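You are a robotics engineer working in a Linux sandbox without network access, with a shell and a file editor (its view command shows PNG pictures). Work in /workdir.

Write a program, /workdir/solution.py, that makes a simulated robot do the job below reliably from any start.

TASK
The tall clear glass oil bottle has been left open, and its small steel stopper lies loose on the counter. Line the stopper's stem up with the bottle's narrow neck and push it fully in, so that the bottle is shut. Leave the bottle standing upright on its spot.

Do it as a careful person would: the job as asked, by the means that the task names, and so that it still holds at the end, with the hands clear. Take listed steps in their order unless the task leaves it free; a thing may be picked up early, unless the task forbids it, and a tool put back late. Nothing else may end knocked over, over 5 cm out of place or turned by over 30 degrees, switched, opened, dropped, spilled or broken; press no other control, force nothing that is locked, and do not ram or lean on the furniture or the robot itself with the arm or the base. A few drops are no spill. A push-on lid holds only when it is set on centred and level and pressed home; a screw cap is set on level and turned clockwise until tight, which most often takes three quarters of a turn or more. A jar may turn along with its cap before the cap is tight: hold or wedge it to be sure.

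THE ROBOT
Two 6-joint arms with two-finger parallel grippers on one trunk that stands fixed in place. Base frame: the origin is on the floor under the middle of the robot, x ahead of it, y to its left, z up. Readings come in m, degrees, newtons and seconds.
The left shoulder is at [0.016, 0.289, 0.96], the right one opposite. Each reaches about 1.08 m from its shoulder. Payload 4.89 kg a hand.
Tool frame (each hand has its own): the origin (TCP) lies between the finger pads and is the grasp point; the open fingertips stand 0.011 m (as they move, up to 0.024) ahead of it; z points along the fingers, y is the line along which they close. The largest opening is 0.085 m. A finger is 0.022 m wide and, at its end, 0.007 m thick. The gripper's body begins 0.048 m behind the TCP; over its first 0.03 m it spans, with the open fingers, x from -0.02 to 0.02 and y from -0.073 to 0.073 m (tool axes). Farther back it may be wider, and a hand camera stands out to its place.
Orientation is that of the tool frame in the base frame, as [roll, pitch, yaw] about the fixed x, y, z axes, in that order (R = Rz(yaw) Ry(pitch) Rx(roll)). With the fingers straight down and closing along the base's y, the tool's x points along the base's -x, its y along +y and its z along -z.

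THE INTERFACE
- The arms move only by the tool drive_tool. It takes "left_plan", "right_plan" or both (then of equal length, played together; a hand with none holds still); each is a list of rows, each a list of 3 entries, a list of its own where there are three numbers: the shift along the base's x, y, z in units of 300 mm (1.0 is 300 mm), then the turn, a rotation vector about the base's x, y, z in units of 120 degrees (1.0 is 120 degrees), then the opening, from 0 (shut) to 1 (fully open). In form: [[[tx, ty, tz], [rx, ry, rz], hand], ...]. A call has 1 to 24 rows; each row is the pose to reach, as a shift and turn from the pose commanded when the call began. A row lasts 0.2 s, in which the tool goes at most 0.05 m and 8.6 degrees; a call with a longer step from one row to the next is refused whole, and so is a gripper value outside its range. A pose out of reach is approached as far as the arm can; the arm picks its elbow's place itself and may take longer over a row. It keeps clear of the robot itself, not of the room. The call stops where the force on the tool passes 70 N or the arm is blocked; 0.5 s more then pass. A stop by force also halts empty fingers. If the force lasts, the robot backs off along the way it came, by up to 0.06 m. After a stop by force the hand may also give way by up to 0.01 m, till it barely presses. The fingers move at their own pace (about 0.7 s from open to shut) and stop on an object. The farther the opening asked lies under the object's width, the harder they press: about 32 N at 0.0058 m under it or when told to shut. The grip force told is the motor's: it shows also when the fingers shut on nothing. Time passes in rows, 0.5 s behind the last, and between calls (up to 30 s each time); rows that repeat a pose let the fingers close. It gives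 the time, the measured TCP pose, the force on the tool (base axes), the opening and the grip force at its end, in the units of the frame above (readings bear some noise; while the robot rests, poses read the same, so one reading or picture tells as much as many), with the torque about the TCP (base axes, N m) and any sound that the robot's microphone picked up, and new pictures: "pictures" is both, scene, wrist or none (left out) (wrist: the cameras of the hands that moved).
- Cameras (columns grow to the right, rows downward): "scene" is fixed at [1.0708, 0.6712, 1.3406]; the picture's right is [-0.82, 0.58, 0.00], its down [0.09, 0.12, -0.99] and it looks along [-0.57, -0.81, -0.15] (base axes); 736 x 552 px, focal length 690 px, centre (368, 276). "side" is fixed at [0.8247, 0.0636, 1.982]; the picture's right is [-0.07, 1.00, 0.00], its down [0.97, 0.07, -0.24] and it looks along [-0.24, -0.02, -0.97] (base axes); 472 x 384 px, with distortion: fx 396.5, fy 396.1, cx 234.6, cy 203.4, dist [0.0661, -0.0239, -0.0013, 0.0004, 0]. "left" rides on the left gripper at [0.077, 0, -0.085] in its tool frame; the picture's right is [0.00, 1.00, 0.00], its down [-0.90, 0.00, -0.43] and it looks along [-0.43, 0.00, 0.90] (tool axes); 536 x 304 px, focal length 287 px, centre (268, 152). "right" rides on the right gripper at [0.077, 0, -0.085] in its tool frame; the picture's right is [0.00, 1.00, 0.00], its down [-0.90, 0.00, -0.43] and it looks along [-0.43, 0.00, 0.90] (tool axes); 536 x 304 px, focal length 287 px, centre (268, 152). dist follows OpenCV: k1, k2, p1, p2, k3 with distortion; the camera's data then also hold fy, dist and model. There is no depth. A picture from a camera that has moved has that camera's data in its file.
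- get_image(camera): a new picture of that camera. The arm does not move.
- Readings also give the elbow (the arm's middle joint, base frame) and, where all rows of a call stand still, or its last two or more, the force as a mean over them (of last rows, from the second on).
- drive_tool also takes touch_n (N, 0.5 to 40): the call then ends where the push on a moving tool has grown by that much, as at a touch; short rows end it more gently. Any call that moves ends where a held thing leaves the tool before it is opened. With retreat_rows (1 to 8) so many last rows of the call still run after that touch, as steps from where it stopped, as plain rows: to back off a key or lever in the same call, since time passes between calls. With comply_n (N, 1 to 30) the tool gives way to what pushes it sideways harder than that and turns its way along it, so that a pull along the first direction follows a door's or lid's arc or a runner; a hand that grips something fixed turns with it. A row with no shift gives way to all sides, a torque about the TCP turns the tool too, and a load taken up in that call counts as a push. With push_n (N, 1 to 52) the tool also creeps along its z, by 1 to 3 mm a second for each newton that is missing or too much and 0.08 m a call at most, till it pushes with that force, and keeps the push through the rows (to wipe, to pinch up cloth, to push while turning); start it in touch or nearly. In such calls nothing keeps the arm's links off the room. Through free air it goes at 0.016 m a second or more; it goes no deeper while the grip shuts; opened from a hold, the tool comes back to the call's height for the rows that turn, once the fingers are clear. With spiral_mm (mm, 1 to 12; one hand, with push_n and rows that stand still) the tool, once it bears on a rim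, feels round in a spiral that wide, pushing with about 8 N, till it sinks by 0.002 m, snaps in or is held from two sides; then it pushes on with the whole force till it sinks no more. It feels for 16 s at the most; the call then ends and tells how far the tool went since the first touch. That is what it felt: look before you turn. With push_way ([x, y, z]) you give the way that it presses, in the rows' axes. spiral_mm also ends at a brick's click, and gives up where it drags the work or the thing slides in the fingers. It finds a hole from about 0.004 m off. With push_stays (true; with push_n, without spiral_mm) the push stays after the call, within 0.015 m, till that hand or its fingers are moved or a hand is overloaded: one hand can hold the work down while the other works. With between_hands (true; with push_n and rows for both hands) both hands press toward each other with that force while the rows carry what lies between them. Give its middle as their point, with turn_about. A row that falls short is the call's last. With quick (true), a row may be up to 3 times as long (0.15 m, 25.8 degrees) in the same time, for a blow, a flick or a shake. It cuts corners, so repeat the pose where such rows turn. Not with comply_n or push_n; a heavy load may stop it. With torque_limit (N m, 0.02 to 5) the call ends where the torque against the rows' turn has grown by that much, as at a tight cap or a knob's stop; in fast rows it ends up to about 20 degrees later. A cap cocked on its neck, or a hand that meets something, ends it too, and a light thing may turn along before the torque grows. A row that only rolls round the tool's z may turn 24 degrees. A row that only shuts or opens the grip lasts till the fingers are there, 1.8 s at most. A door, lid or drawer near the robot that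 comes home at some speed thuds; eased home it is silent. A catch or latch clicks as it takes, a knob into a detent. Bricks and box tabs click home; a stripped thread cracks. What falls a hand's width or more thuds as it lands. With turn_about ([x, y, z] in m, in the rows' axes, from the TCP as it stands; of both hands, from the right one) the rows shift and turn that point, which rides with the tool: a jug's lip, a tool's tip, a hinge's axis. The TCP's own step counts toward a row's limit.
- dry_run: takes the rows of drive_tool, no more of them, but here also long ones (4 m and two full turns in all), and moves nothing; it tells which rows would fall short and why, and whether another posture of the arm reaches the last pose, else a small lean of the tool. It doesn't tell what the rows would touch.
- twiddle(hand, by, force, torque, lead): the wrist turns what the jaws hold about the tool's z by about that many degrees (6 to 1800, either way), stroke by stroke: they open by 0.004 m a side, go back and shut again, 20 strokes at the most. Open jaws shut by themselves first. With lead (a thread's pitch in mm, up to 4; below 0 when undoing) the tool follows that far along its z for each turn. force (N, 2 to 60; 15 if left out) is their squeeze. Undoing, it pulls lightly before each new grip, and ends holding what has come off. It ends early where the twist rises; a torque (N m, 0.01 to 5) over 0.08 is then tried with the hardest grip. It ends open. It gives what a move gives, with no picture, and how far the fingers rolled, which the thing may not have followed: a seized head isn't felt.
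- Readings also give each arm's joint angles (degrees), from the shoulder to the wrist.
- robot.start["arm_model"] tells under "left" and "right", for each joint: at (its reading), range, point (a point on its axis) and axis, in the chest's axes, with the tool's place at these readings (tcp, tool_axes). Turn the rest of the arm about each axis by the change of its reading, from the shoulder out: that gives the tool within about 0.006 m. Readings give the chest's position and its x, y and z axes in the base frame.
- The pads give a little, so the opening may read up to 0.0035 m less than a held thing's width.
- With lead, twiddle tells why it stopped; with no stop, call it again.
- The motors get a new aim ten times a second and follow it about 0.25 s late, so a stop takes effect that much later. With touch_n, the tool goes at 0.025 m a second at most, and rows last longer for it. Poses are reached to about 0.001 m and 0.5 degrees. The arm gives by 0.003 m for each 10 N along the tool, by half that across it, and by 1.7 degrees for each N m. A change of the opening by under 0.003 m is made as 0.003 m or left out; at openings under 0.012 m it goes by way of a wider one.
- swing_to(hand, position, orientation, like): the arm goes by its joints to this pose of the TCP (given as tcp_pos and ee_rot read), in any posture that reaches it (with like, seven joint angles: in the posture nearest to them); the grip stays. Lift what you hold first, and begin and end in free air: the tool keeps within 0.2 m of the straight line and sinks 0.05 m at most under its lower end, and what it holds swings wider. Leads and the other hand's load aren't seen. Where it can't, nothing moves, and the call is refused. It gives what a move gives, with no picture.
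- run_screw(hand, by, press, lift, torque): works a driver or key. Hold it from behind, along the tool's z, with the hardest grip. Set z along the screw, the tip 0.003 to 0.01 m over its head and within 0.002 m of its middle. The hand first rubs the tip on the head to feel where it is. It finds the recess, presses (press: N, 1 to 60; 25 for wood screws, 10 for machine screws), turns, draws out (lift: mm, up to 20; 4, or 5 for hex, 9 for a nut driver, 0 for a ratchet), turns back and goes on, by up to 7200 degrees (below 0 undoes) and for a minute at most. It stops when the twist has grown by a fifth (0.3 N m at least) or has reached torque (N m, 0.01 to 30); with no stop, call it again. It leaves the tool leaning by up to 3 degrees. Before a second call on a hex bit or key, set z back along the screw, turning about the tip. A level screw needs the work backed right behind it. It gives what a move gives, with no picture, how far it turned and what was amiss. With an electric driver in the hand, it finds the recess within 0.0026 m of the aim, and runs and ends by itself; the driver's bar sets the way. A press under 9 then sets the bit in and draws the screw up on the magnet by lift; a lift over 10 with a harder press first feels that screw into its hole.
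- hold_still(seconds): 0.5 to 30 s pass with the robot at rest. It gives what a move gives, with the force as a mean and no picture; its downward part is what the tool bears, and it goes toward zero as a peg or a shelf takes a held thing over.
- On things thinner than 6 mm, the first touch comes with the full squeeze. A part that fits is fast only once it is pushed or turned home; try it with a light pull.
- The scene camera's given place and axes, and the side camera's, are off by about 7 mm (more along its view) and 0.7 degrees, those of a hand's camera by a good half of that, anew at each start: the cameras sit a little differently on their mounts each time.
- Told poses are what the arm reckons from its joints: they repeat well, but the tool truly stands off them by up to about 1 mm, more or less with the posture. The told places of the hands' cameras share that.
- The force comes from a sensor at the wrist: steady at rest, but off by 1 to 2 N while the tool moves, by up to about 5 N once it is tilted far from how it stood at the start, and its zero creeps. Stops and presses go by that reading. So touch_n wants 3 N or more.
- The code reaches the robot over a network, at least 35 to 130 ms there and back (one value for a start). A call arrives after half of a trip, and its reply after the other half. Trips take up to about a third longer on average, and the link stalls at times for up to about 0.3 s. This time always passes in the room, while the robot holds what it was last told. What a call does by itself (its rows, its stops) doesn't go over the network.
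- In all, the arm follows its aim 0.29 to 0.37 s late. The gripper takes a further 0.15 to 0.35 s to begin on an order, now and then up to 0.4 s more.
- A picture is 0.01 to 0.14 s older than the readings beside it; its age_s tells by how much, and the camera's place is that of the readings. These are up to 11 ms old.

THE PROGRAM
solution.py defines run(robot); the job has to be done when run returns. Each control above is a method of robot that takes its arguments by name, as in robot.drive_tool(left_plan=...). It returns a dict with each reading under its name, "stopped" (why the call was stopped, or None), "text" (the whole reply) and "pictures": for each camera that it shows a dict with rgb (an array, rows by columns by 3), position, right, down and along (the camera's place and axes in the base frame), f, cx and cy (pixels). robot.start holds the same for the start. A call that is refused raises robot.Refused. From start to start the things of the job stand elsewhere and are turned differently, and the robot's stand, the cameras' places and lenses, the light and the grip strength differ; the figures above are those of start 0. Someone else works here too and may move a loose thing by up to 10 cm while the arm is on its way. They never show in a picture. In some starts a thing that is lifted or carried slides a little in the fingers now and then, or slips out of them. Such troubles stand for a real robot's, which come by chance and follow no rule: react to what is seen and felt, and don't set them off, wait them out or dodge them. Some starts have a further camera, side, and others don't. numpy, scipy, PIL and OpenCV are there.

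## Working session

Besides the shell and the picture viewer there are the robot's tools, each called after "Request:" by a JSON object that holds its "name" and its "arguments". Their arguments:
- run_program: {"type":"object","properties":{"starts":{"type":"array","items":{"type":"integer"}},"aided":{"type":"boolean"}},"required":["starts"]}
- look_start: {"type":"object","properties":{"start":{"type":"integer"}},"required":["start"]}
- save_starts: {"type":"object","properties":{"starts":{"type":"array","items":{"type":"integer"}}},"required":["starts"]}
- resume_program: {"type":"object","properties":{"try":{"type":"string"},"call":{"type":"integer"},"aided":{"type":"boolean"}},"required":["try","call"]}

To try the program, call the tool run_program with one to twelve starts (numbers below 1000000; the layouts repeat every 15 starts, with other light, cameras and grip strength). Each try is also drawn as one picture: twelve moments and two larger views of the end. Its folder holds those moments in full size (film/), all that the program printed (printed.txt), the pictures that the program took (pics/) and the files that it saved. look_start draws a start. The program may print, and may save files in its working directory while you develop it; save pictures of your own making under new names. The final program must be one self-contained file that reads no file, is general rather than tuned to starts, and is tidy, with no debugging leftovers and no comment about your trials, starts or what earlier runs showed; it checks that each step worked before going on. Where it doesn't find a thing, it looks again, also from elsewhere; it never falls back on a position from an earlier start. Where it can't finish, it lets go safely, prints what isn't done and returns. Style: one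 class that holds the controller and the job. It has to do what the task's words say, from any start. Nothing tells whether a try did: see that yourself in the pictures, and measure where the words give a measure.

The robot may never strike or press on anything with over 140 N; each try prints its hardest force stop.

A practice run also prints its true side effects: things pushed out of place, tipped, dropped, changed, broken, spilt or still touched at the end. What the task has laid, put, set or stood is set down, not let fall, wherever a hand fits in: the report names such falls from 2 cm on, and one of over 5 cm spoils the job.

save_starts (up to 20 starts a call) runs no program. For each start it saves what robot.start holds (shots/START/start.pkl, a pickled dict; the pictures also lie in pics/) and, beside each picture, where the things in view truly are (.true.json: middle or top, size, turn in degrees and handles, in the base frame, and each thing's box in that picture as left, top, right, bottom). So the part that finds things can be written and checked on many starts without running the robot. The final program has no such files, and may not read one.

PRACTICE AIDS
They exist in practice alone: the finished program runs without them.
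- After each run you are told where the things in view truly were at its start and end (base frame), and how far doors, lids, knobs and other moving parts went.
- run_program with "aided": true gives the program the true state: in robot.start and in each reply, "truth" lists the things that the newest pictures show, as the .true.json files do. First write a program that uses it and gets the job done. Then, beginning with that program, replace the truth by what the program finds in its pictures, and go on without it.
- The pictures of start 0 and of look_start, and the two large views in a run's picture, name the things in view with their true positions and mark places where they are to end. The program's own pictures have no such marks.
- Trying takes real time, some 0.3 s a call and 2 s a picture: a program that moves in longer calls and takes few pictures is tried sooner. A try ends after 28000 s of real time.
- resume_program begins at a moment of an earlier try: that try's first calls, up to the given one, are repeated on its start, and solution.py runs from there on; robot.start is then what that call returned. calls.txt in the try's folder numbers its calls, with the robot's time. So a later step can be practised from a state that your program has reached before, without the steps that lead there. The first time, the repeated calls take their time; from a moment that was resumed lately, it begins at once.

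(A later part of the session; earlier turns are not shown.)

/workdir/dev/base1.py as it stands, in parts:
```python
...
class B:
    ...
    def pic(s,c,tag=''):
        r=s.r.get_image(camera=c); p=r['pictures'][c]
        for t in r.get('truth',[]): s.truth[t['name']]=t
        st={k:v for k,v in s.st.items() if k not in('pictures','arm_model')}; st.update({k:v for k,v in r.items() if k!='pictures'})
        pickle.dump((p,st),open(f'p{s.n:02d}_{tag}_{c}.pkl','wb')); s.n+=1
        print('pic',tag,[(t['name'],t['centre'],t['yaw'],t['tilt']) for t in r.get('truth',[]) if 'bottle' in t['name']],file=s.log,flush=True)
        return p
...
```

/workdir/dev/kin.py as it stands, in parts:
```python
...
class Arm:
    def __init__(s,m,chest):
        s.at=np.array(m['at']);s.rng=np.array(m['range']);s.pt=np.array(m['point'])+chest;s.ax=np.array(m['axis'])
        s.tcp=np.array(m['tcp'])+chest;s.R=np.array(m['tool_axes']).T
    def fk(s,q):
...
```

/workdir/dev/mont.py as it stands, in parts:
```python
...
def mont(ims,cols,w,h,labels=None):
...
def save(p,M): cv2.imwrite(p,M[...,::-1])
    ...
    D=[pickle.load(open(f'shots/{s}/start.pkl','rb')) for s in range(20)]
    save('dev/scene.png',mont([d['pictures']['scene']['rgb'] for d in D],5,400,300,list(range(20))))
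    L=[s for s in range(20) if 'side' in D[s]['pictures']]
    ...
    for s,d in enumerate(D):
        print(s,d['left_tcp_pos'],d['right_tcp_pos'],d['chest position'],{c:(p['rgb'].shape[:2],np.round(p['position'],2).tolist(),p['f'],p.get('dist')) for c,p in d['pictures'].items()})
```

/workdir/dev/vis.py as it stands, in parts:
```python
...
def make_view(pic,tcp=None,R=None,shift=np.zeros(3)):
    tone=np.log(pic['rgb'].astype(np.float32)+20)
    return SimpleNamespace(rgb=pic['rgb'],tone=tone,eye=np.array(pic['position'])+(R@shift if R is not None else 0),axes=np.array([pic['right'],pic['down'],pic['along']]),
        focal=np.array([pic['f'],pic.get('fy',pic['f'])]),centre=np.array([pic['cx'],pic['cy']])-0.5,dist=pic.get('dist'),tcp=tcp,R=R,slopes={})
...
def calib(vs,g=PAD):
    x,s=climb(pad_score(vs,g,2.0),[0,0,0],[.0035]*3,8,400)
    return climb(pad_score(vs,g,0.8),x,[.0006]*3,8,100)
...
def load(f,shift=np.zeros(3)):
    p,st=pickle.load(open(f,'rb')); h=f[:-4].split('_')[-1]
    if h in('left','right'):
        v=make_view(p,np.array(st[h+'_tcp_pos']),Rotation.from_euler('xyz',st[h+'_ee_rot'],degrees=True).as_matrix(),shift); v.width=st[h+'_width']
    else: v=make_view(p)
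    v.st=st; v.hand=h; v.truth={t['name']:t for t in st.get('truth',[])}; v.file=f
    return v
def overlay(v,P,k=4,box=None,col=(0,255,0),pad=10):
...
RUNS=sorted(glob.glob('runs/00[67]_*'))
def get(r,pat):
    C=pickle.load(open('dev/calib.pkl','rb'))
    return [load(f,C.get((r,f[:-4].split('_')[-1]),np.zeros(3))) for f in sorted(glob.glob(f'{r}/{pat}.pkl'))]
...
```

View /workdir/dev/z.png

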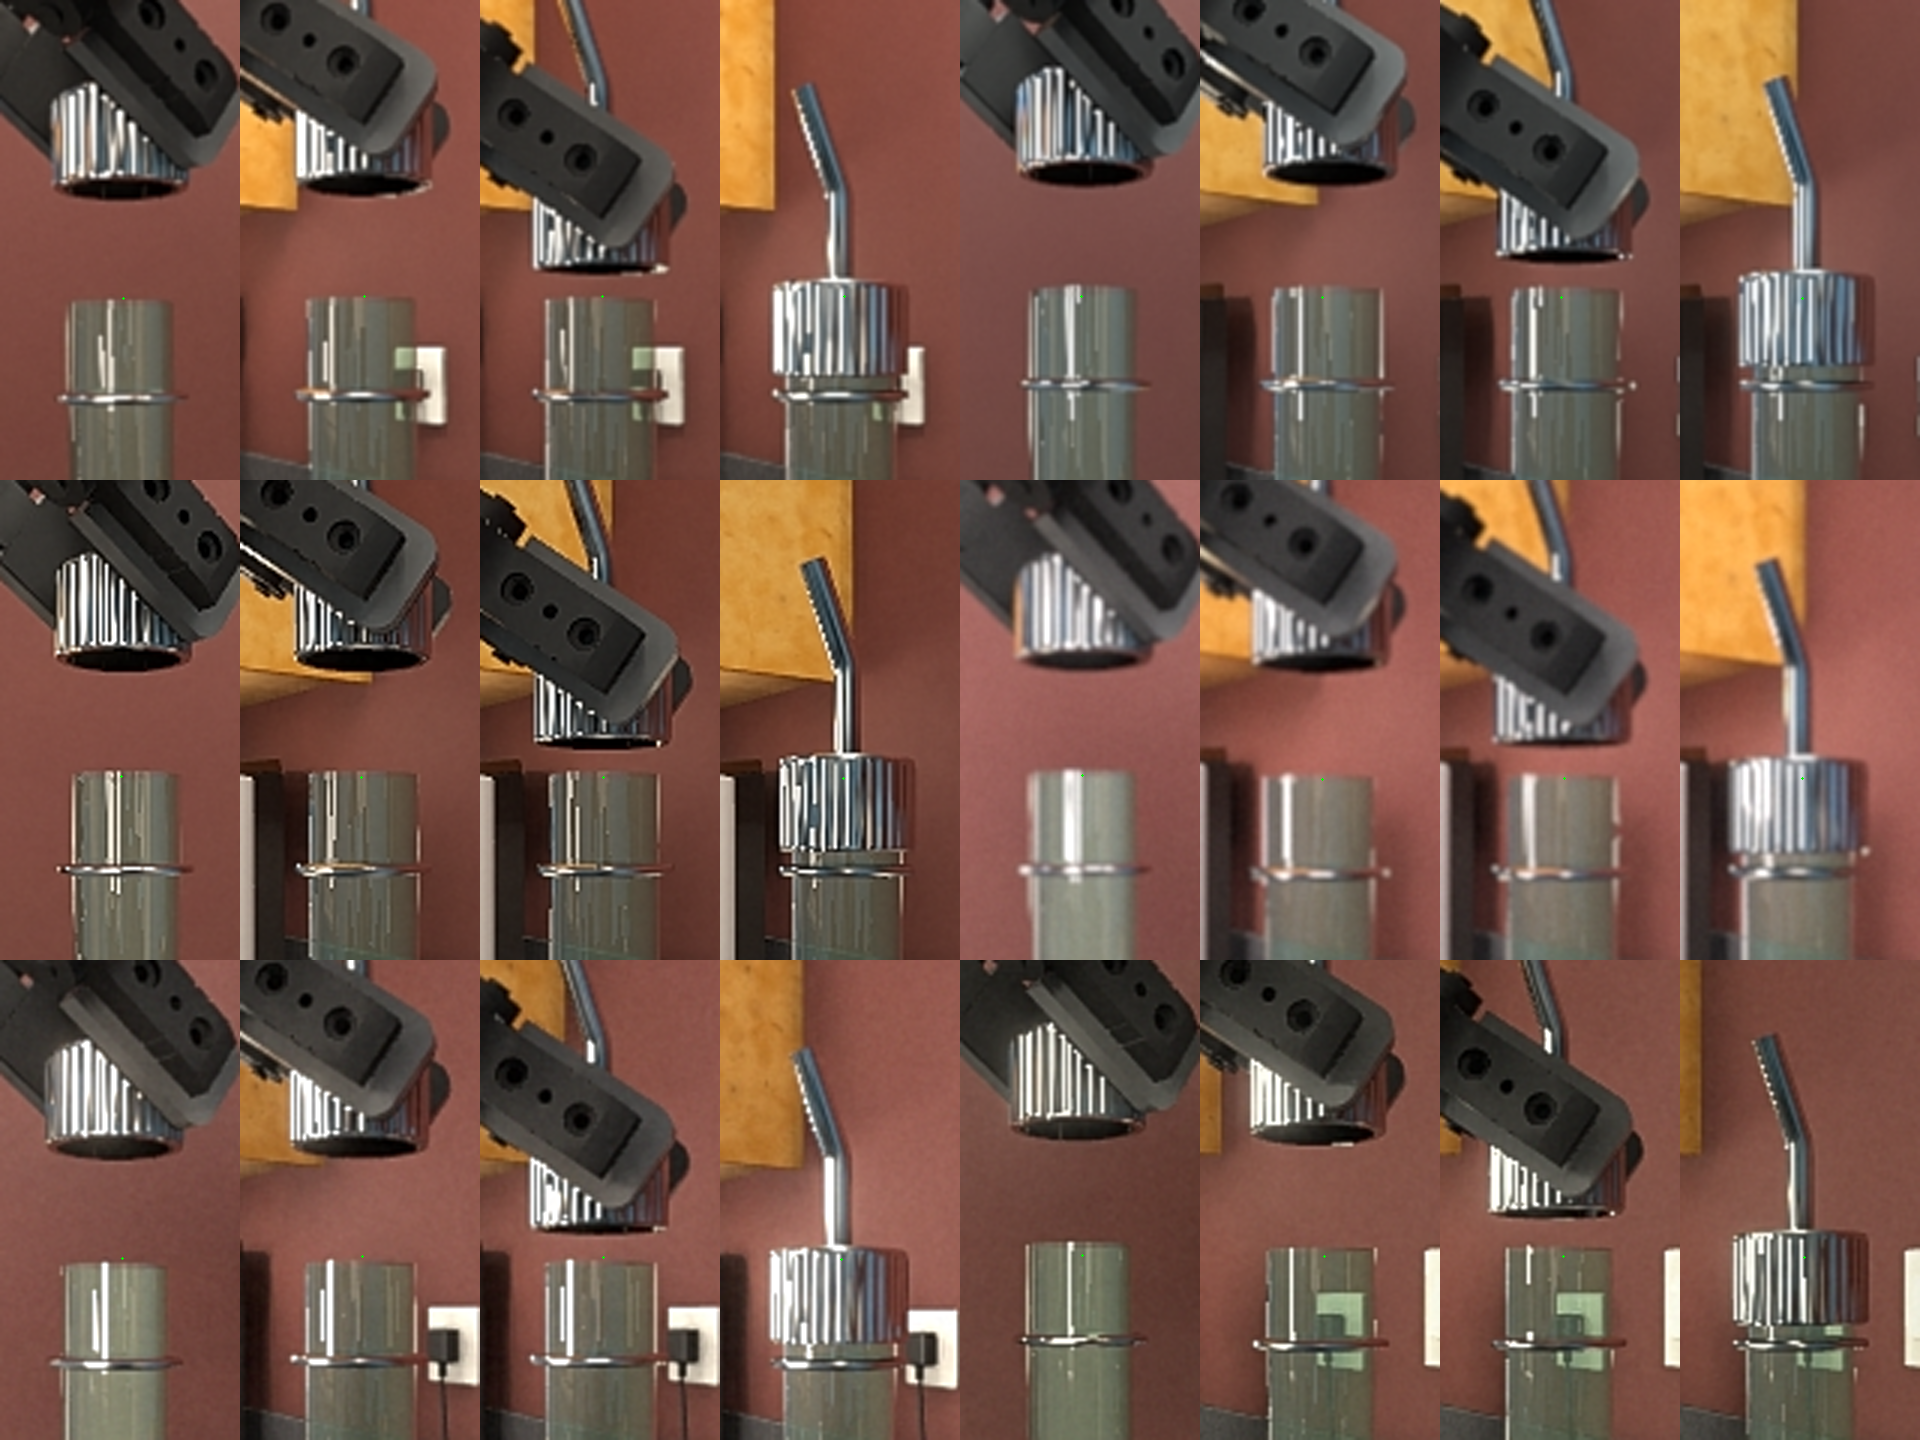

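```bash
cd /workdir; cat > dev/main.py <<'E'
"""Shut the oil bottle: pick up its steel stopper, line it up with the neck and press it home.

One hand carries the stopper; the other hand's camera watches stopper and neck from the side.
Things are found by fitting their outlines to the pictures. Lengths are in m, angles in degrees.
"""
from types import SimpleNamespace

import cv2
import numpy as np
from scipy.spatial.distance import cdist
from scipy.spatial.transform import Rotation

OTHER = {"left": "right", "right": "left"}
INWARD = {"left": -1, "right": 1}
UP = np.array([0.0, 0.0, 1.0])

# The counter: its height, and the part of it that is searched.
COUNTER = 0.914
COUNTER_X = (0.62, 1.30)
COUNTER_Y = (-0.60, 0.60)

# The bottle: radius over height, and the steel ring under its lip.
BOTTLE_HEIGHT = 0.268
NECK_RADIUS = 0.0115
BOTTLE_PROFILE = ([0.0, 0.14, 0.202, BOTTLE_HEIGHT], [0.030, 0.030, NECK_RADIUS, NECK_RADIUS])
RING_RADIUS, RING_DROP = 0.0135, 0.021

# The stopper: a hollow cap with a bent spout. Its frame lies in the middle of the cap, with z
# toward the spout and x the way the spout bends.
CAP_RADIUS, MOUTH_RADIUS, CAP_HEIGHT = 0.0147, 0.0128, 0.0205
SPOUT_RADIUS = 0.00285
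SPOUT = np.array([[0, 0, CAP_HEIGHT / 2], [0, 0, 0.0318], [0.0084, 0, 0.0518]])
SEATED_DEPTH = 0.0165

# The hand.
FULL_OPENING = 0.085
READY = 0.65
FINGER_REACH, FINGER_HALF_WIDTH = 0.024, 0.011
FINGER_BALLS = 5


def unit(vectors):
    return vectors / np.maximum(np.linalg.norm(vectors, axis=-1, keepdims=True), 1e-9)


def dot(a, b):
    return np.sum(a * b, axis=-1, keepdims=True)


def angle(a, b):
    return np.degrees(np.arccos(np.clip(dot(unit(a), unit(b))[..., 0], -1, 1)))


def combinations(*ranges):
    return [grid.ravel() for grid in np.meshgrid(*ranges, indexing="ij")]


def frames(heading, tilt, roll):
    """Frames whose z leans from the vertical by tilt toward heading, rolled about that z."""
    angles = np.stack(np.broadcast_arrays(heading, tilt, roll), axis=-1)
    return Rotation.from_euler("ZYZ", angles, degrees=True).as_matrix()


def climb(score, start, spread, rounds=8, count=160):
    """Maximise a score that rates many guesses at once (cross-entropy method)."""
    rng = np.random.default_rng(0)
    best = mean = np.array(start, float)
    cov = np.diag(np.square(spread))
    for _ in range(rounds):
        guesses = rng.multivariate_normal(mean, cov, count, method="eigh", check_valid="ignore")
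        guesses[0] = best
        scores = score(guesses)
        elite = guesses[np.argsort(-scores)[:count // 8]]
        cov = 0.3 * cov + 0.7 * (elite - mean).T @ (elite - mean) / len(elite)
        best, mean = elite[0], elite.mean(axis=0)
    return best, scores.max()


class BottleCloser:
    """The controller and the job. A step that doesn't work out raises RuntimeError."""

    def __init__(self, robot):
        self.robot = robot
        self.state = robot.start
        self.opening = dict.fromkeys(OTHER, 1.0)
        self.lens = {}
        for hand in OTHER:
            picture, (tcp, rot) = robot.start["pictures"][hand], self.pose(hand)
            axes = np.array([picture["right"], picture["down"], picture["along"]]).T
            self.lens[hand] = SimpleNamespace(
                place=(picture["position"] - tcp) @ rot, axes=rot.T @ axes, error=np.zeros(3))
        self.lip = None

    # ---------------------------------------------------------------- arm model

    def pose(self, hand):
        rot = Rotation.from_euler("xyz", self.state[f"{hand}_ee_rot"], degrees=True)
        return np.array(self.state[f"{hand}_tcp_pos"]), rot.as_matrix()

    def joints(self, hand):
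        return np.array(self.state[f"{hand}_joint angles"])

    def limits(self, hand):
        """The joints' ranges, less a margin, with the elbow and the wrist never stretched."""
        low, high = np.array(self.robot.start["arm_model"][hand]["range"]).T
        low, high = np.minimum(low + 4, high), np.maximum(high - 4, low)
        low[3], low[5], high[5] = 14, 14, 166
        return low, high

    def chain(self, hand, joints):
        """The tool's place and axes, and the joints' points and axes, for many postures."""
        start = self.robot.start
        model = start["arm_model"][hand]
        rot = np.tile(np.transpose(start["chest axes"]), (len(joints), 1, 1))
        origin = np.array(start["chest position"])
        points, axes = [], []
        for point, axis, turn in zip(model["point"], model["axis"], (joints - model["at"]).T):
            points.append(origin + rot @ point)
            axes.append(rot @ axis)
            rot = rot @ Rotation.from_rotvec(np.outer(turn, axis), degrees=True).as_matrix()
            origin = points[-1] - rot @ point
        return (origin + rot @ model["tcp"], rot @ np.transpose(model["tool_axes"]),
                np.stack(points, axis=1), np.stack(axes, axis=1))

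    def solve(self, hand, tcps, rots):
        """Postures for many tool poses, and which of them are truly reached."""
        low, high = self.limits(hand)
        joints = np.tile([20.0, 25, 0, 80, 130, 90, 0], (len(tcps), 1))
        for _ in range(16):
            tcp, rot, points, axes = self.chain(hand, joints)
            error = np.hstack([tcps - tcp, 0.3 * (rots[:, :, 2] - rot[:, :, 2])])
            rates = np.concatenate([np.cross(axes, tcp[:, None] - points),
                                    0.3 * np.cross(axes, rot[:, None, :, 2])], axis=2)
            normal = rates @ rates.transpose(0, 2, 1) + 1e-4 * np.eye(7)
            step = np.degrees(np.linalg.solve(normal, rates @ error[..., None])[..., 0])
            step /= np.maximum(1, np.abs(step).max(axis=1, keepdims=True) / 25)
            joints = np.clip(joints + step, low, high)
        roll = Rotation.from_matrix(rots @ rot.transpose(0, 2, 1)).as_rotvec(degrees=True)
        joints[:, 6] += dot(roll, axes[:, 6])[:, 0]
        return joints, (np.linalg.norm(error, axis=1) < 1e-3) & (np.abs(joints[:, 6]) < high[6])

    def balls(self, hand, joints, opening):
        """Balls that cover the fingers (they come first), the rest of the hand and the arm."""
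        half = opening * FULL_OPENING / 2
        tool = [(0, 0, 0.010, 0.018)]
        for y, z, radius in ((half + 0.002, 0.010, 0.013), (half + 0.004, -0.012, 0.014),
                             (half / 2 + 0.028, -0.038, 0.018), (half / 4 + 0.045, -0.068, 0.020),
                             (0.022, -0.072, 0.024)):
            tool += [(0, y, z, radius), (0, -y, z, radius)]
        tool += [(0, 0, z, 0.042) for z in (-0.11, -0.15, -0.19)]
        tool += [(0.08, 0, -0.10, 0.026), (0.05, 0, -0.11, 0.02), (0, 0, -0.242, 0.058)]
        tool = np.array(tool)
        tcp, rot, points, _ = self.chain(hand, joints)
        centres = [tcp[:, None] + tool[:, :3] @ rot.transpose(0, 2, 1)]
        for a, b, count in ((3, 4, 6), (4, 5, 2), (5, 6, 1)):
            share = np.arange(count)[:, None] / count
            centres.append(points[:, None, a] * (1 - share) + points[:, None, b] * share)
        return np.concatenate(centres, axis=1), np.r_[tool[:, 3], np.full(9, 0.058)]

    def gaps(self, hand, joints, opening):
        """Free room round each ball: to the counter, to the bottle and to the other arm."""
        centres, radii = self.balls(hand, joints, opening)
        counter = np.maximum(centres[..., 2] - COUNTER, COUNTER_X[0] - centres[..., 0])
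        bottle = np.ones_like(counter)
        if self.lip is not None:
            offset = centres - self.lip
            glass = np.interp(offset[..., 2] + BOTTLE_HEIGHT - radii / 2, *BOTTLE_PROFILE)
            aside = np.maximum(np.linalg.norm(offset[..., :2], axis=-1) - glass, 0)
            bottle = np.hypot(aside, np.maximum(offset[..., 2], 0))
        other = OTHER[hand]
        theirs, their_radii = self.balls(other, self.joints(other)[None], self.opening[other])
        arm = (cdist(centres.reshape(-1, 3), theirs[0]) - their_radii).min(axis=1) - 0.01
        return np.stack([counter, bottle, arm.reshape(counter.shape)], axis=-1) - radii[:, None]

    # ---------------------------------------------------------------- motion

    def drive(self, hand, rows, **options):
        """Play rows of shift and turn; tell whether they ran to their end."""
        plan = [[(shift / 0.3).tolist(), (turn / 120).tolist(), self.opening[hand]]
                for shift, turn in rows]
        self.state = self.robot.drive_tool(**{f"{hand}_plan": plan}, **options)
        return not self.state["stopped"]

    def shift(self, hand, offset, turn=np.zeros(3), step=0.02, **options):
        count = int(max(np.linalg.norm(offset) / step, np.linalg.norm(turn) / 4)) + 1
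        shares = np.linspace(0, 1, min(count, 24) + 1)[1:]
        return self.drive(hand, [(offset * s, turn * s) for s in shares], **options)

    def move(self, hand, tcp, rot, **options):
        """Go straight to a pose near by."""
        now, now_rot = self.pose(hand)
        turn = Rotation.from_matrix(rot @ now_rot.T).as_rotvec(degrees=True)
        return self.shift(hand, tcp - now, turn, **options)

    def set_fingers(self, hand, opening):
        self.opening[hand] = opening
        self.shift(hand, np.zeros(3))

    def route(self, hand, goal):
        """A short curve through joint space from the present posture to goal that stays clear."""
        start, opening = self.joints(hand), self.opening[hand]
        low, high = self.limits(hand)

        def curves(bends, count):
            t = np.linspace(0, 1, count)[:, None]
            first = np.clip((2 * start + goal) / 3 + bends[:, :7], low, high)[:, None]
            second = np.clip((start + 2 * goal) / 3 + bends[:, 7:], low, high)[:, None]
            return (1 - t) ** 3 * start + 3 * t * (1 - t) * ((1 - t) * first + t * second) + t ** 3 * goal

        def room(paths):
            gaps = self.gaps(hand, paths.reshape(-1, 7), opening)
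            return gaps.min(axis=1).reshape(len(paths), -1, 3)

        wanted = np.minimum([0.04, 0.025, 0.025], room(np.array([[start, goal]]))[0].min(axis=0))

        def merit(bends):
            paths = curves(bends, 24)
            tcps = self.chain(hand, paths.reshape(-1, 7))[0].reshape(len(paths), -1, 3)
            length = np.linalg.norm(np.diff(tcps, axis=1), axis=2).sum(axis=1)
            lack = np.maximum(wanted - room(paths), 0).sum(axis=2)
            return -length - 3e-4 * np.linalg.norm(bends, axis=1) - 30 * lack.max(axis=1) - lack.sum(axis=1)

        for spread in (0, 10, 25, 45):
            bends = np.zeros(14)
            if spread:
                bends = climb(merit, bends, np.full(14, spread), rounds=10, count=128)[0]
            path = curves(bends[None], 300)
            if np.all(room(path)[0].min(axis=0) > wanted - np.maximum(0.25 * wanted, 0.003)):
                return path[0]
        raise RuntimeError(f"there is no clear way for the {hand} arm")

    def travel(self, hand, goal, step=0.035):
        """Take the arm through free air to the posture goal."""
        tcps, rots, _, _ = self.chain(hand, self.route(hand, goal))
        turns = Rotation.from_matrix(rots[1:] @ rots[:-1].transpose(0, 2, 1)).magnitude()
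        rows = np.cumsum(np.maximum(np.linalg.norm(np.diff(tcps, axis=0), axis=1) / step,
                                    np.degrees(turns) / 6))
        marks = 1 + np.searchsorted(rows, np.linspace(0, rows[-1], int(rows[-1]) + 2)[1:])
        for part in np.array_split(marks, (len(marks) + 23) // 24):
            now, now_rot = self.pose(hand)
            turns = Rotation.from_matrix(rots[part] @ now_rot.T).as_rotvec(degrees=True)
            if not self.drive(hand, zip(tcps[part] - now, turns)):
                raise RuntimeError(f"the {hand} arm was {self.state['stopped']}")
        if np.linalg.norm(self.pose(hand)[0] - tcps[-1]) > 0.01:
            raise RuntimeError(f"the {hand} arm fell short of its goal")

    def aim_camera(self, hand, target, heading, dip, distance, unlike=None):
        """Point a hand's camera at target from as near the wanted direction as the arm allows.

        With unlike, the direction has to differ from that of an earlier view.
        """
        headings, dips, distances, rolls = combinations(
            heading + np.arange(-50, 51, 10), dip + np.arange(-20, 21, 10),
            distance * np.array([1, 1.2, 1.5]), [90, -90])
        cameras = frames(headings, 90 + dips, rolls)
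        sights = cameras[:, :, 2]
        rots = cameras @ self.lens[hand].axes.T
        eyes = target - distances[:, None] * sights
        joints, usable = self.solve(hand, eyes - rots @ self.lens[hand].place, rots)
        usable &= self.gaps(hand, joints, self.opening[hand]).min(axis=(1, 2)) > 0.02
        if unlike is not None:
            usable &= angle(sights, target - unlike.eye) > 28
        if self.lip is not None and np.linalg.norm((target - self.lip)[:2]) > 0.035:
            line = eyes[:, None] + np.linspace(0, 1, 30)[:, None] * (target - eyes)[:, None] - self.lip
            usable &= ~np.any((np.linalg.norm(line[..., :2], axis=2) < 0.045) & (line[..., 2] < 0), axis=1)
        cost = (np.abs(headings - heading) + 1.5 * np.abs(dips - dip) + 80 * (distances / distance - 1)
                + 0.05 * np.abs(joints - self.joints(hand)).max(axis=1))
        if not usable.any():
            raise RuntimeError(f"the {hand} camera can't get a view")
        self.travel(hand, joints[usable][cost[usable].argmin()])
        return self.picture(hand)

    # ---------------------------------------------------------------- pictures

    def picture(self, camera):
        shot = self.robot.get_image(camera=camera)["pictures"][camera]
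        eye = np.array(shot["position"])
        if camera in OTHER:
            eye = eye + self.pose(camera)[1] @ self.lens[camera].error
        return self.view(shot, eye)

    @staticmethod
    def view(shot, eye):
        tone = np.log(shot["rgb"].astype(np.float32) + 20)
        green = cv2.GaussianBlur(tone[..., 1] - (tone[..., 0] + tone[..., 2]) / 2, (0, 0), 0.8)
        return SimpleNamespace(
            rgb=shot["rgb"], tone=tone, green=green, slopes={}, eye=eye, dist=shot.get("dist"),
            axes=np.array([shot["right"], shot["down"], shot["along"]]),
            focal=np.array([shot["f"], shot.get("fy", shot["f"])]),
            centre=np.array([shot["cx"], shot["cy"]]) - 0.5)

    @staticmethod
    def project(view, points):
        local = (points - view.eye) @ view.axes.T
        flat = local[..., :2] / np.maximum(local[..., 2:], 1e-3)
        if view.dist is not None:
            square = np.minimum(dot(flat, flat), 1.5)
            flat = flat * (1 + view.dist[0] * square + view.dist[1] * square ** 2)
        return (view.centre + view.focal * flat).astype(np.float32)

    @staticmethod
    def sample(image, pixels):
        return cv2.remap(image, pixels, None, cv2.INTER_LINEAR)

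    def edges(self, view, points, tangents, blur):
        """How strongly the picture shows an edge at each point, running along its tangent."""
        if blur not in view.slopes:
            smooth = cv2.GaussianBlur(view.tone, (0, 0), blur)
            view.slopes[blur] = [cv2.Sobel(smooth, cv2.CV_32F, *order, scale=blur / 8)
                                 for order in ((1, 0), (0, 1))]
        pixels = self.project(view, points)
        way = unit(self.project(view, points + 1e-3 * tangents) - pixels)
        dx, dy = (self.sample(slope, pixels) for slope in view.slopes[blur])
        across = np.linalg.norm(dx * way[..., 1:] - dy * way[..., :1], axis=-1)
        along = np.linalg.norm(dx * way[..., :1] + dy * way[..., 1:], axis=-1)
        return np.log1p(np.maximum(across - along, 0) / 0.05)

    @staticmethod
    def tube(eye, starts, ends, radius, count):
        """Points and tangents on the two outlines of many cylinders."""
        axis = unit(ends - starts)[:, None]
        middles = starts[:, None] + np.linspace(0.12, 0.88, count)[:, None] * (ends - starts)[:, None]
        toward = eye - middles - dot(eye - middles, axis) * axis
        lean = np.minimum(radius / np.linalg.norm(toward, axis=-1, keepdims=True), 0.9)
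        side = np.cross(axis, unit(toward)) * np.sqrt(1 - lean ** 2)
        points = np.concatenate([middles + radius * (lean * unit(toward) + sign * side)
                                 for sign in (1, -1)], axis=1)
        return points, np.broadcast_to(axis, points.shape)

    @staticmethod
    def hoop(eye, centres, axes, radius, span, count):
        """Points and tangents on many circles, up to span degrees from their nearest points."""
        near = unit(eye - centres - dot(eye - centres, axes) * axes)[:, None]
        side = np.cross(axes[:, None], near)
        turn = np.radians(np.linspace(-span, span, count))[:, None]
        return (centres[:, None] + radius * (np.cos(turn) * near + np.sin(turn) * side),
                np.cos(turn) * side - np.sin(turn) * near)

    def calibrate(self, hand, views):
        """Find how far a camera sits off its told place, from the open finger pads it shows.

        views holds pairs of a picture and the tool's pose at it.
        """
        x, inner, outer, front, rear = 0.0106, 0.0429, 0.04965, 0.0083, -0.02615
        lines = [((x, inner, rear), (x, inner, front), 14), ((x, outer, rear), (x, outer, front), 8),
                 ((x, inner, front), (x, outer, front), 5), ((x, inner, rear), (x, outer, rear), 6),
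                 ((-0.0112, inner, -0.018), (-0.0112, inner, 0.007), 6),
                 ((-0.0072, inner, 0.0111), (0.0076, inner, 0.0111), 5)]
        points = np.concatenate([np.linspace(a, b, count + 2)[1:-1] for a, b, count in lines])
        tangents = np.concatenate([[unit(np.subtract(b, a))] * count for a, b, count in lines])
        points, tangents = (np.vstack([v, v * [1, -1, 1]]) for v in (points, tangents))

        def match(errors, blur):
            return np.mean([self.edges(view, tcp + (points - errors[:, None]) @ rot.T, tangents @ rot.T, blur)
                            for view, (tcp, rot) in views], axis=(0, 2))

        error, _ = climb(lambda errors: match(errors, 2.0), np.zeros(3), [0.0035] * 3, count=400)
        error, score = climb(lambda errors: match(errors, 0.8), error, [0.0006] * 3)
        if score > 0.8:
            self.lens[hand].error = error
            for view, (_, rot) in views:
                view.eye = view.eye + rot @ error
        return score

    # ---------------------------------------------------------------- the bottle in pictures

    def glass_match(self, views, lips, band, lowest=0.01):
        """How much greener (up to 1) it is just inside than just outside the bottle's outline."""
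        heights = np.linspace(lowest, BOTTLE_HEIGHT - 0.003, 24)
        radii = np.interp(heights, *BOTTLE_PROFILE)[:, None]
        axis = lips[:, None] + (heights[:, None] - BOTTLE_HEIGHT) * UP
        steps = []
        for view in views:
            side = unit(np.cross(UP, lips - view.eye))[:, None]
            for way in (side, -side):
                inside, outside = (self.sample(view.green, self.project(view, axis + way * (radii + d)))
                                   for d in (-band, band))
                steps.append(np.clip((inside - outside) / 0.08, -1, 1))
        return np.mean(steps, axis=(0, 2))

    def find_bottle(self, views):
        """The middle of the bottle's lip and how well it matches, from views of the whole counter."""
        lips = np.column_stack(combinations(np.arange(*COUNTER_X, 0.006), np.arange(*COUNTER_Y, 0.006),
                                            [COUNTER + BOTTLE_HEIGHT]))
        scores = self.glass_match(views, lips, 0.007)
        lip, _ = climb(lambda guesses: self.glass_match(views, guesses, 0.003),
                       lips[scores.argmax()], [0.004, 0.004, 0])
        return lip, scores.max()

    def fit_neck(self, views, guess):
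        """The middle of the bottle's lip and how well it matches, from close side views."""
        def match(lips, band, blur):
            up, score = np.broadcast_to(UP, lips.shape), 0
            for view in views:
                rims = [self.hoop(view.eye, lips, up, NECK_RADIUS, 75, 8),
                        self.hoop(view.eye, lips - (RING_DROP - 0.001) * UP, up, RING_RADIUS, 75, 8),
                        self.hoop(view.eye, lips - (RING_DROP + 0.001) * UP, up, RING_RADIUS, 75, 8),
                        self.tube(view.eye, lips - 0.05 * UP, lips, NECK_RADIUS, 10)]
                score += self.edges(view, *map(np.hstack, zip(*rims)), blur).mean(axis=1) / len(views)
                inside, outside = (self.sample(view.green, self.project(view, rims[0][0] + d * UP))
                                   for d in (-3 * band, 3 * band))
                score += 0.3 * np.clip((inside - outside) / 0.08, -1, 1).mean(axis=1) / len(views)
            return score + self.glass_match(views, lips, band, lowest=0.21)

        lip, _ = climb(lambda lips: match(lips, 0.003, 2.0), guess, [0.006, 0.006, 0.003], count=400)
        return climb(lambda lips: match(lips, 0.001, 0.8), lip, [0.001] * 3)

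    # ---------------------------------------------------------------- the stopper in pictures

    def outline(self, eye, centres, rots):
        """Points and tangents on the stopper's edges as seen from eye, for many poses."""
        axes = rots[:, :, 2]
        face = np.sign(dot(eye - centres, axes)) * axes * CAP_HEIGHT / 2
        root, knee, tip = (centres + rots @ point for point in SPOUT)
        parts = [self.hoop(eye, centres + face, axes, CAP_RADIUS, 172, 24),
                 self.hoop(eye, centres + face, axes, MOUTH_RADIUS, 165, 12),
                 self.hoop(eye, centres - face, axes, CAP_RADIUS, 75, 10),
                 self.tube(eye, centres - face, centres + face, CAP_RADIUS, 5),
                 self.tube(eye, root, knee, SPOUT_RADIUS, 5),
                 self.tube(eye, knee, tip, SPOUT_RADIUS, 5),
                 self.hoop(eye, tip, unit(tip - knee), SPOUT_RADIUS, 150, 6)]
        return [np.hstack(part) for part in zip(*parts)]

    def in_sight(self, eye, centre, rot, grip):
        """Which outline points are hidden neither by the cap nor by the fingers at pose grip."""
        points = self.outline(eye, centre[None], rot[None])[0][0]
        rays = points[:, None] + np.arange(0.002, 0.06, 0.001)[:, None] * unit(eye - points)[:, None]
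        local = (rays - centre) @ rot
        hidden = ((np.linalg.norm(local[..., :2], axis=2) < MOUTH_RADIUS - 0.001)
                  & (np.abs(local[..., 2]) < CAP_HEIGHT / 2 - 0.002))
        if grip is not None:
            x, y, z = np.moveaxis((rays - grip[0]) @ grip[1], 2, 0)
            hidden |= ((np.abs(x) < FINGER_HALF_WIDTH + 0.001) & (z < FINGER_REACH + 0.001)
                       & (np.abs(np.abs(y) - CAP_RADIUS - 0.007) < 0.007))
        return ~hidden.any(axis=1)

    def fit_stopper(self, views, centre, rot, reach, lean, spin, grip=None):
        """Refine the stopper's pose; reach, lean and spin tell how far off the guess may be."""
        spread = np.array([reach] * 3 + [lean, lean, spin], float)

        def poses(changes):
            turns = Rotation.from_rotvec(changes[:, 3:] * [1, 1, 0], degrees=True).as_matrix()
            return centre + changes[:, :3], rot @ turns @ frames(0, 0, changes[:, 5])

        def match(changes, blur, masks):
            centres, rots = poses(changes)
            scores = [self.edges(view, *self.outline(view.eye, centres, rots), blur)[:, mask]
                      for view, mask in zip(views, masks)]
            return np.hstack(scores).mean(axis=1) - 0.002 * np.sum((changes / spread) ** 2, axis=1)

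        change = np.zeros(6)
        for blur, width, count in ((2.0, spread, 320), (0.8, np.minimum(spread, [0.001] * 3 + [2, 2, 15]), 160)):
            masks = [self.in_sight(view.eye, *(p[0] for p in poses(change[None])), grip) for view in views]
            change, score = climb(lambda changes: match(changes, blur, masks), change, width, 10, count)
        centres, rots = poses(change[None])
        return SimpleNamespace(centre=centres[0], rot=rots[0], score=score)
E
cat > dev/off.py <<'E'
import sys; sys.path.insert(0,'dev')
from main import *
import pickle,glob,time
from mont import mont,save
from vis import overlay, RUNS
np.set_printoptions(precision=2,suppress=True,linewidth=170)
class Fake: start=pickle.load(open('shots/0/start.pkl','rb'))
J=BottleCloser(Fake)
CAL=pickle.load(open('dev/calib.pkl','rb'))
def pose(st,h): return np.array(st[h+'_tcp_pos']),Rotation.from_euler('xyz',st[h+'_ee_rot'],degrees=True).as_matrix()
def old(r,pat):
    out=[]
    for f in sorted(glob.glob(f'{r}/{pat}.pkl')):
        p,st=pickle.load(open(f,'rb')); h=f[:-4].split('_')[-1]; eye=np.array(p['position'])
        if h in OTHER: eye=eye+pose(st,h)[1]@CAL.get((r,h),np.zeros(3))
        v=J.view(p,eye); v.st=st; v.truth={t['name']:t for t in st.get('truth',[])}; out.append(v)
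    return out
def draw(v,s,k=240,grip=None,pad=8,extra=None):
    P=J.outline(v.eye,s.centre[None],s.rot[None])[0][0][J.in_sight(v.eye,s.centre,s.rot,grip)]
    return overlay(v,P if extra is None else np.vstack([P,extra]),k,pad=pad)
E
cat > dev/t_side.py <<'E'
from off import *
ims=[]; E=[]
for r in RUNS:
    vs=old(r,'p1[12]_align*')
    if len(vs)<2: continue
    hv=old(r,'p10*')[0]; grip=pose(hv.st,'left')
    b=np.array(vs[0].truth['glass oil bottle']['centre'])+[0,0,.134]; c=np.array(hv.truth['oil bottle stopper']['centre'])-[0,0,.0315-CAP_HEIGHT/2]
    rng=np.random.default_rng(1); t=time.time()
    lip,sc=J.fit_neck(vs,b+rng.normal(0,.005,3)*[1,1,0])
    h=J.fit_stopper([hv],c+rng.normal(0,.003,3),frames(-45,5,180+45),.004,8,20,grip)
    s=J.fit_stopper(vs,h.centre+lip-b,h.rot,.003,4,10,grip)
    e=((s.centre-s.rot[:,2]*CAP_HEIGHT/2-lip)-(c-UP*CAP_HEIGHT/2-b))*1e3; E.append(e)
    print(r[-3:],'lip',(lip-b)*1e3,round(sc,2),'hand',(h.centre-c)*1e3,np.degrees(h.rot[:2,2]),round(h.score,2),'side',e,np.degrees(s.rot[:2,2]),round(s.score,2),hv.truth['oil bottle stopper']['tilt'],round(time.time()-t,1))
    ims+=[draw(hv,h,310,grip)]+[draw(v,s,310,grip,0,np.vstack([J.hoop(v.eye,lip[None],UP[None],NECK_RADIUS,90,8)[0][0],J.tube(v.eye,lip[None]-.02*UP,lip[None],NECK_RADIUS,5)[0][0]])) for v in vs]
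print(np.mean(E,0),np.std(E,0))
save('dev/z.png',mont(ims[:24],6,310,310))
E
python3 dev/t_side.py
```

```text
rt1 lip [ 0.07  1.72 -0.26] 1.94 hand [ 1.95 -1.93 -7.33] [-3.07  5.26] 1.32 side [ 1.06  0.36 -0.98] [-1.1  -0.02] 1.65 0 0.6
rt2 lip [1.19 0.98 1.51] 2.01 hand [ 1.41 -2.72 -9.01] [-1.6   3.55] 1.37 side [ 1.77 -0.85  0.69] [-0.94 -0.36] 1.78 0 0.6
rt3 lip [ 0.09 -0.14  0.6 ] 2.12 hand [ 1.97 -2.7  -8.59] [-2.75  4.15] 1.53 side [ 0.48 -0.8  -0.28] [-1.23 -0.61] 1.91 0 0.6
rt4 lip [-1.67  0.19  0.36] 1.97 hand [ 1.01 -1.58 -9.17] [-0.24 -0.31] 1.1 side [ 2.57  0.14 -0.57] [-1.94 -0.64] 1.46 0 0.6
t10 lip [-0.32  1.5  -1.6 ] 2.08 hand [ 0.71 -1.53 -7.9 ] [-2.78 10.21] 1.19 side [1.48 0.36 0.12] [-0.52  0.05] 1.59 0 0.5
t11 lip [-1.34  1.14  1.84] 2.12 hand [  2.19  -2.63 -11.41] [-3.7   8.09] 1.21 side [ 0.37 -0.21  0.12] [-0.9  -1.02] 1.4 0 0.5
t12 lip [-0.65  0.81  0.3 ] 2.06 hand [  2.48  -2.23 -10.55] [-2.66  4.7 ] 1.44 side [ 1.01  0.15 -0.27] [-1.39 -0.79] 1.66 0 0.5
t13 lip [-0.95 -0.28  0.63] 2.19 hand [  1.89  -3.18 -12.  ] [-3.71  7.55] 1.18 side [ 0.09 -0.43 -0.96] [-1.18 -0.81] 1.36 0 0.5
t14 lip [-1.23  0.43  0.87] 2.03 hand [-0.62 -4.09 -6.79] [-0.02  1.64] 1.24 side [ 1.55  0.37 -0.33] [-1.57 -0.97] 1.67 0 0.5
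t45 lip [-1.08  0.9  -0.33] 2.02 hand [  1.78  -0.22 -10.26] [-1.25  3.83] 1.22 side [ 1.96 -0.34 -0.32] [-0.7  -0.24] 1.78 0 0.5
rt6 lip [-1.05  0.12  0.59] 2.08 hand [ 1.31 -2.43 -8.27] [-1.39  5.27] 1.28 side [2.72 0.67 0.36] [-2.24 -0.23] 1.52 0 0.5
rt8 lip [-0.19 -0.96  0.65] 1.95 hand [ 0.8  -2.9  -7.12] [-1.63  4.94] 1.16 side [ 1.16 -0.79 -0.72] [-0.38 -0.86] 1.57 0 0.5
rt9 lip [0.58 1.35 0.8 ] 2.17 hand [ 0.58 -1.27 -6.71] [-0.87  3.19] 1.21 side [-0.17  0.51  0.67] [-1.43 -0.02] 1.51 0 0.5
[ 1.23 -0.07 -0.19] [0.86 0.51 0.53]
```

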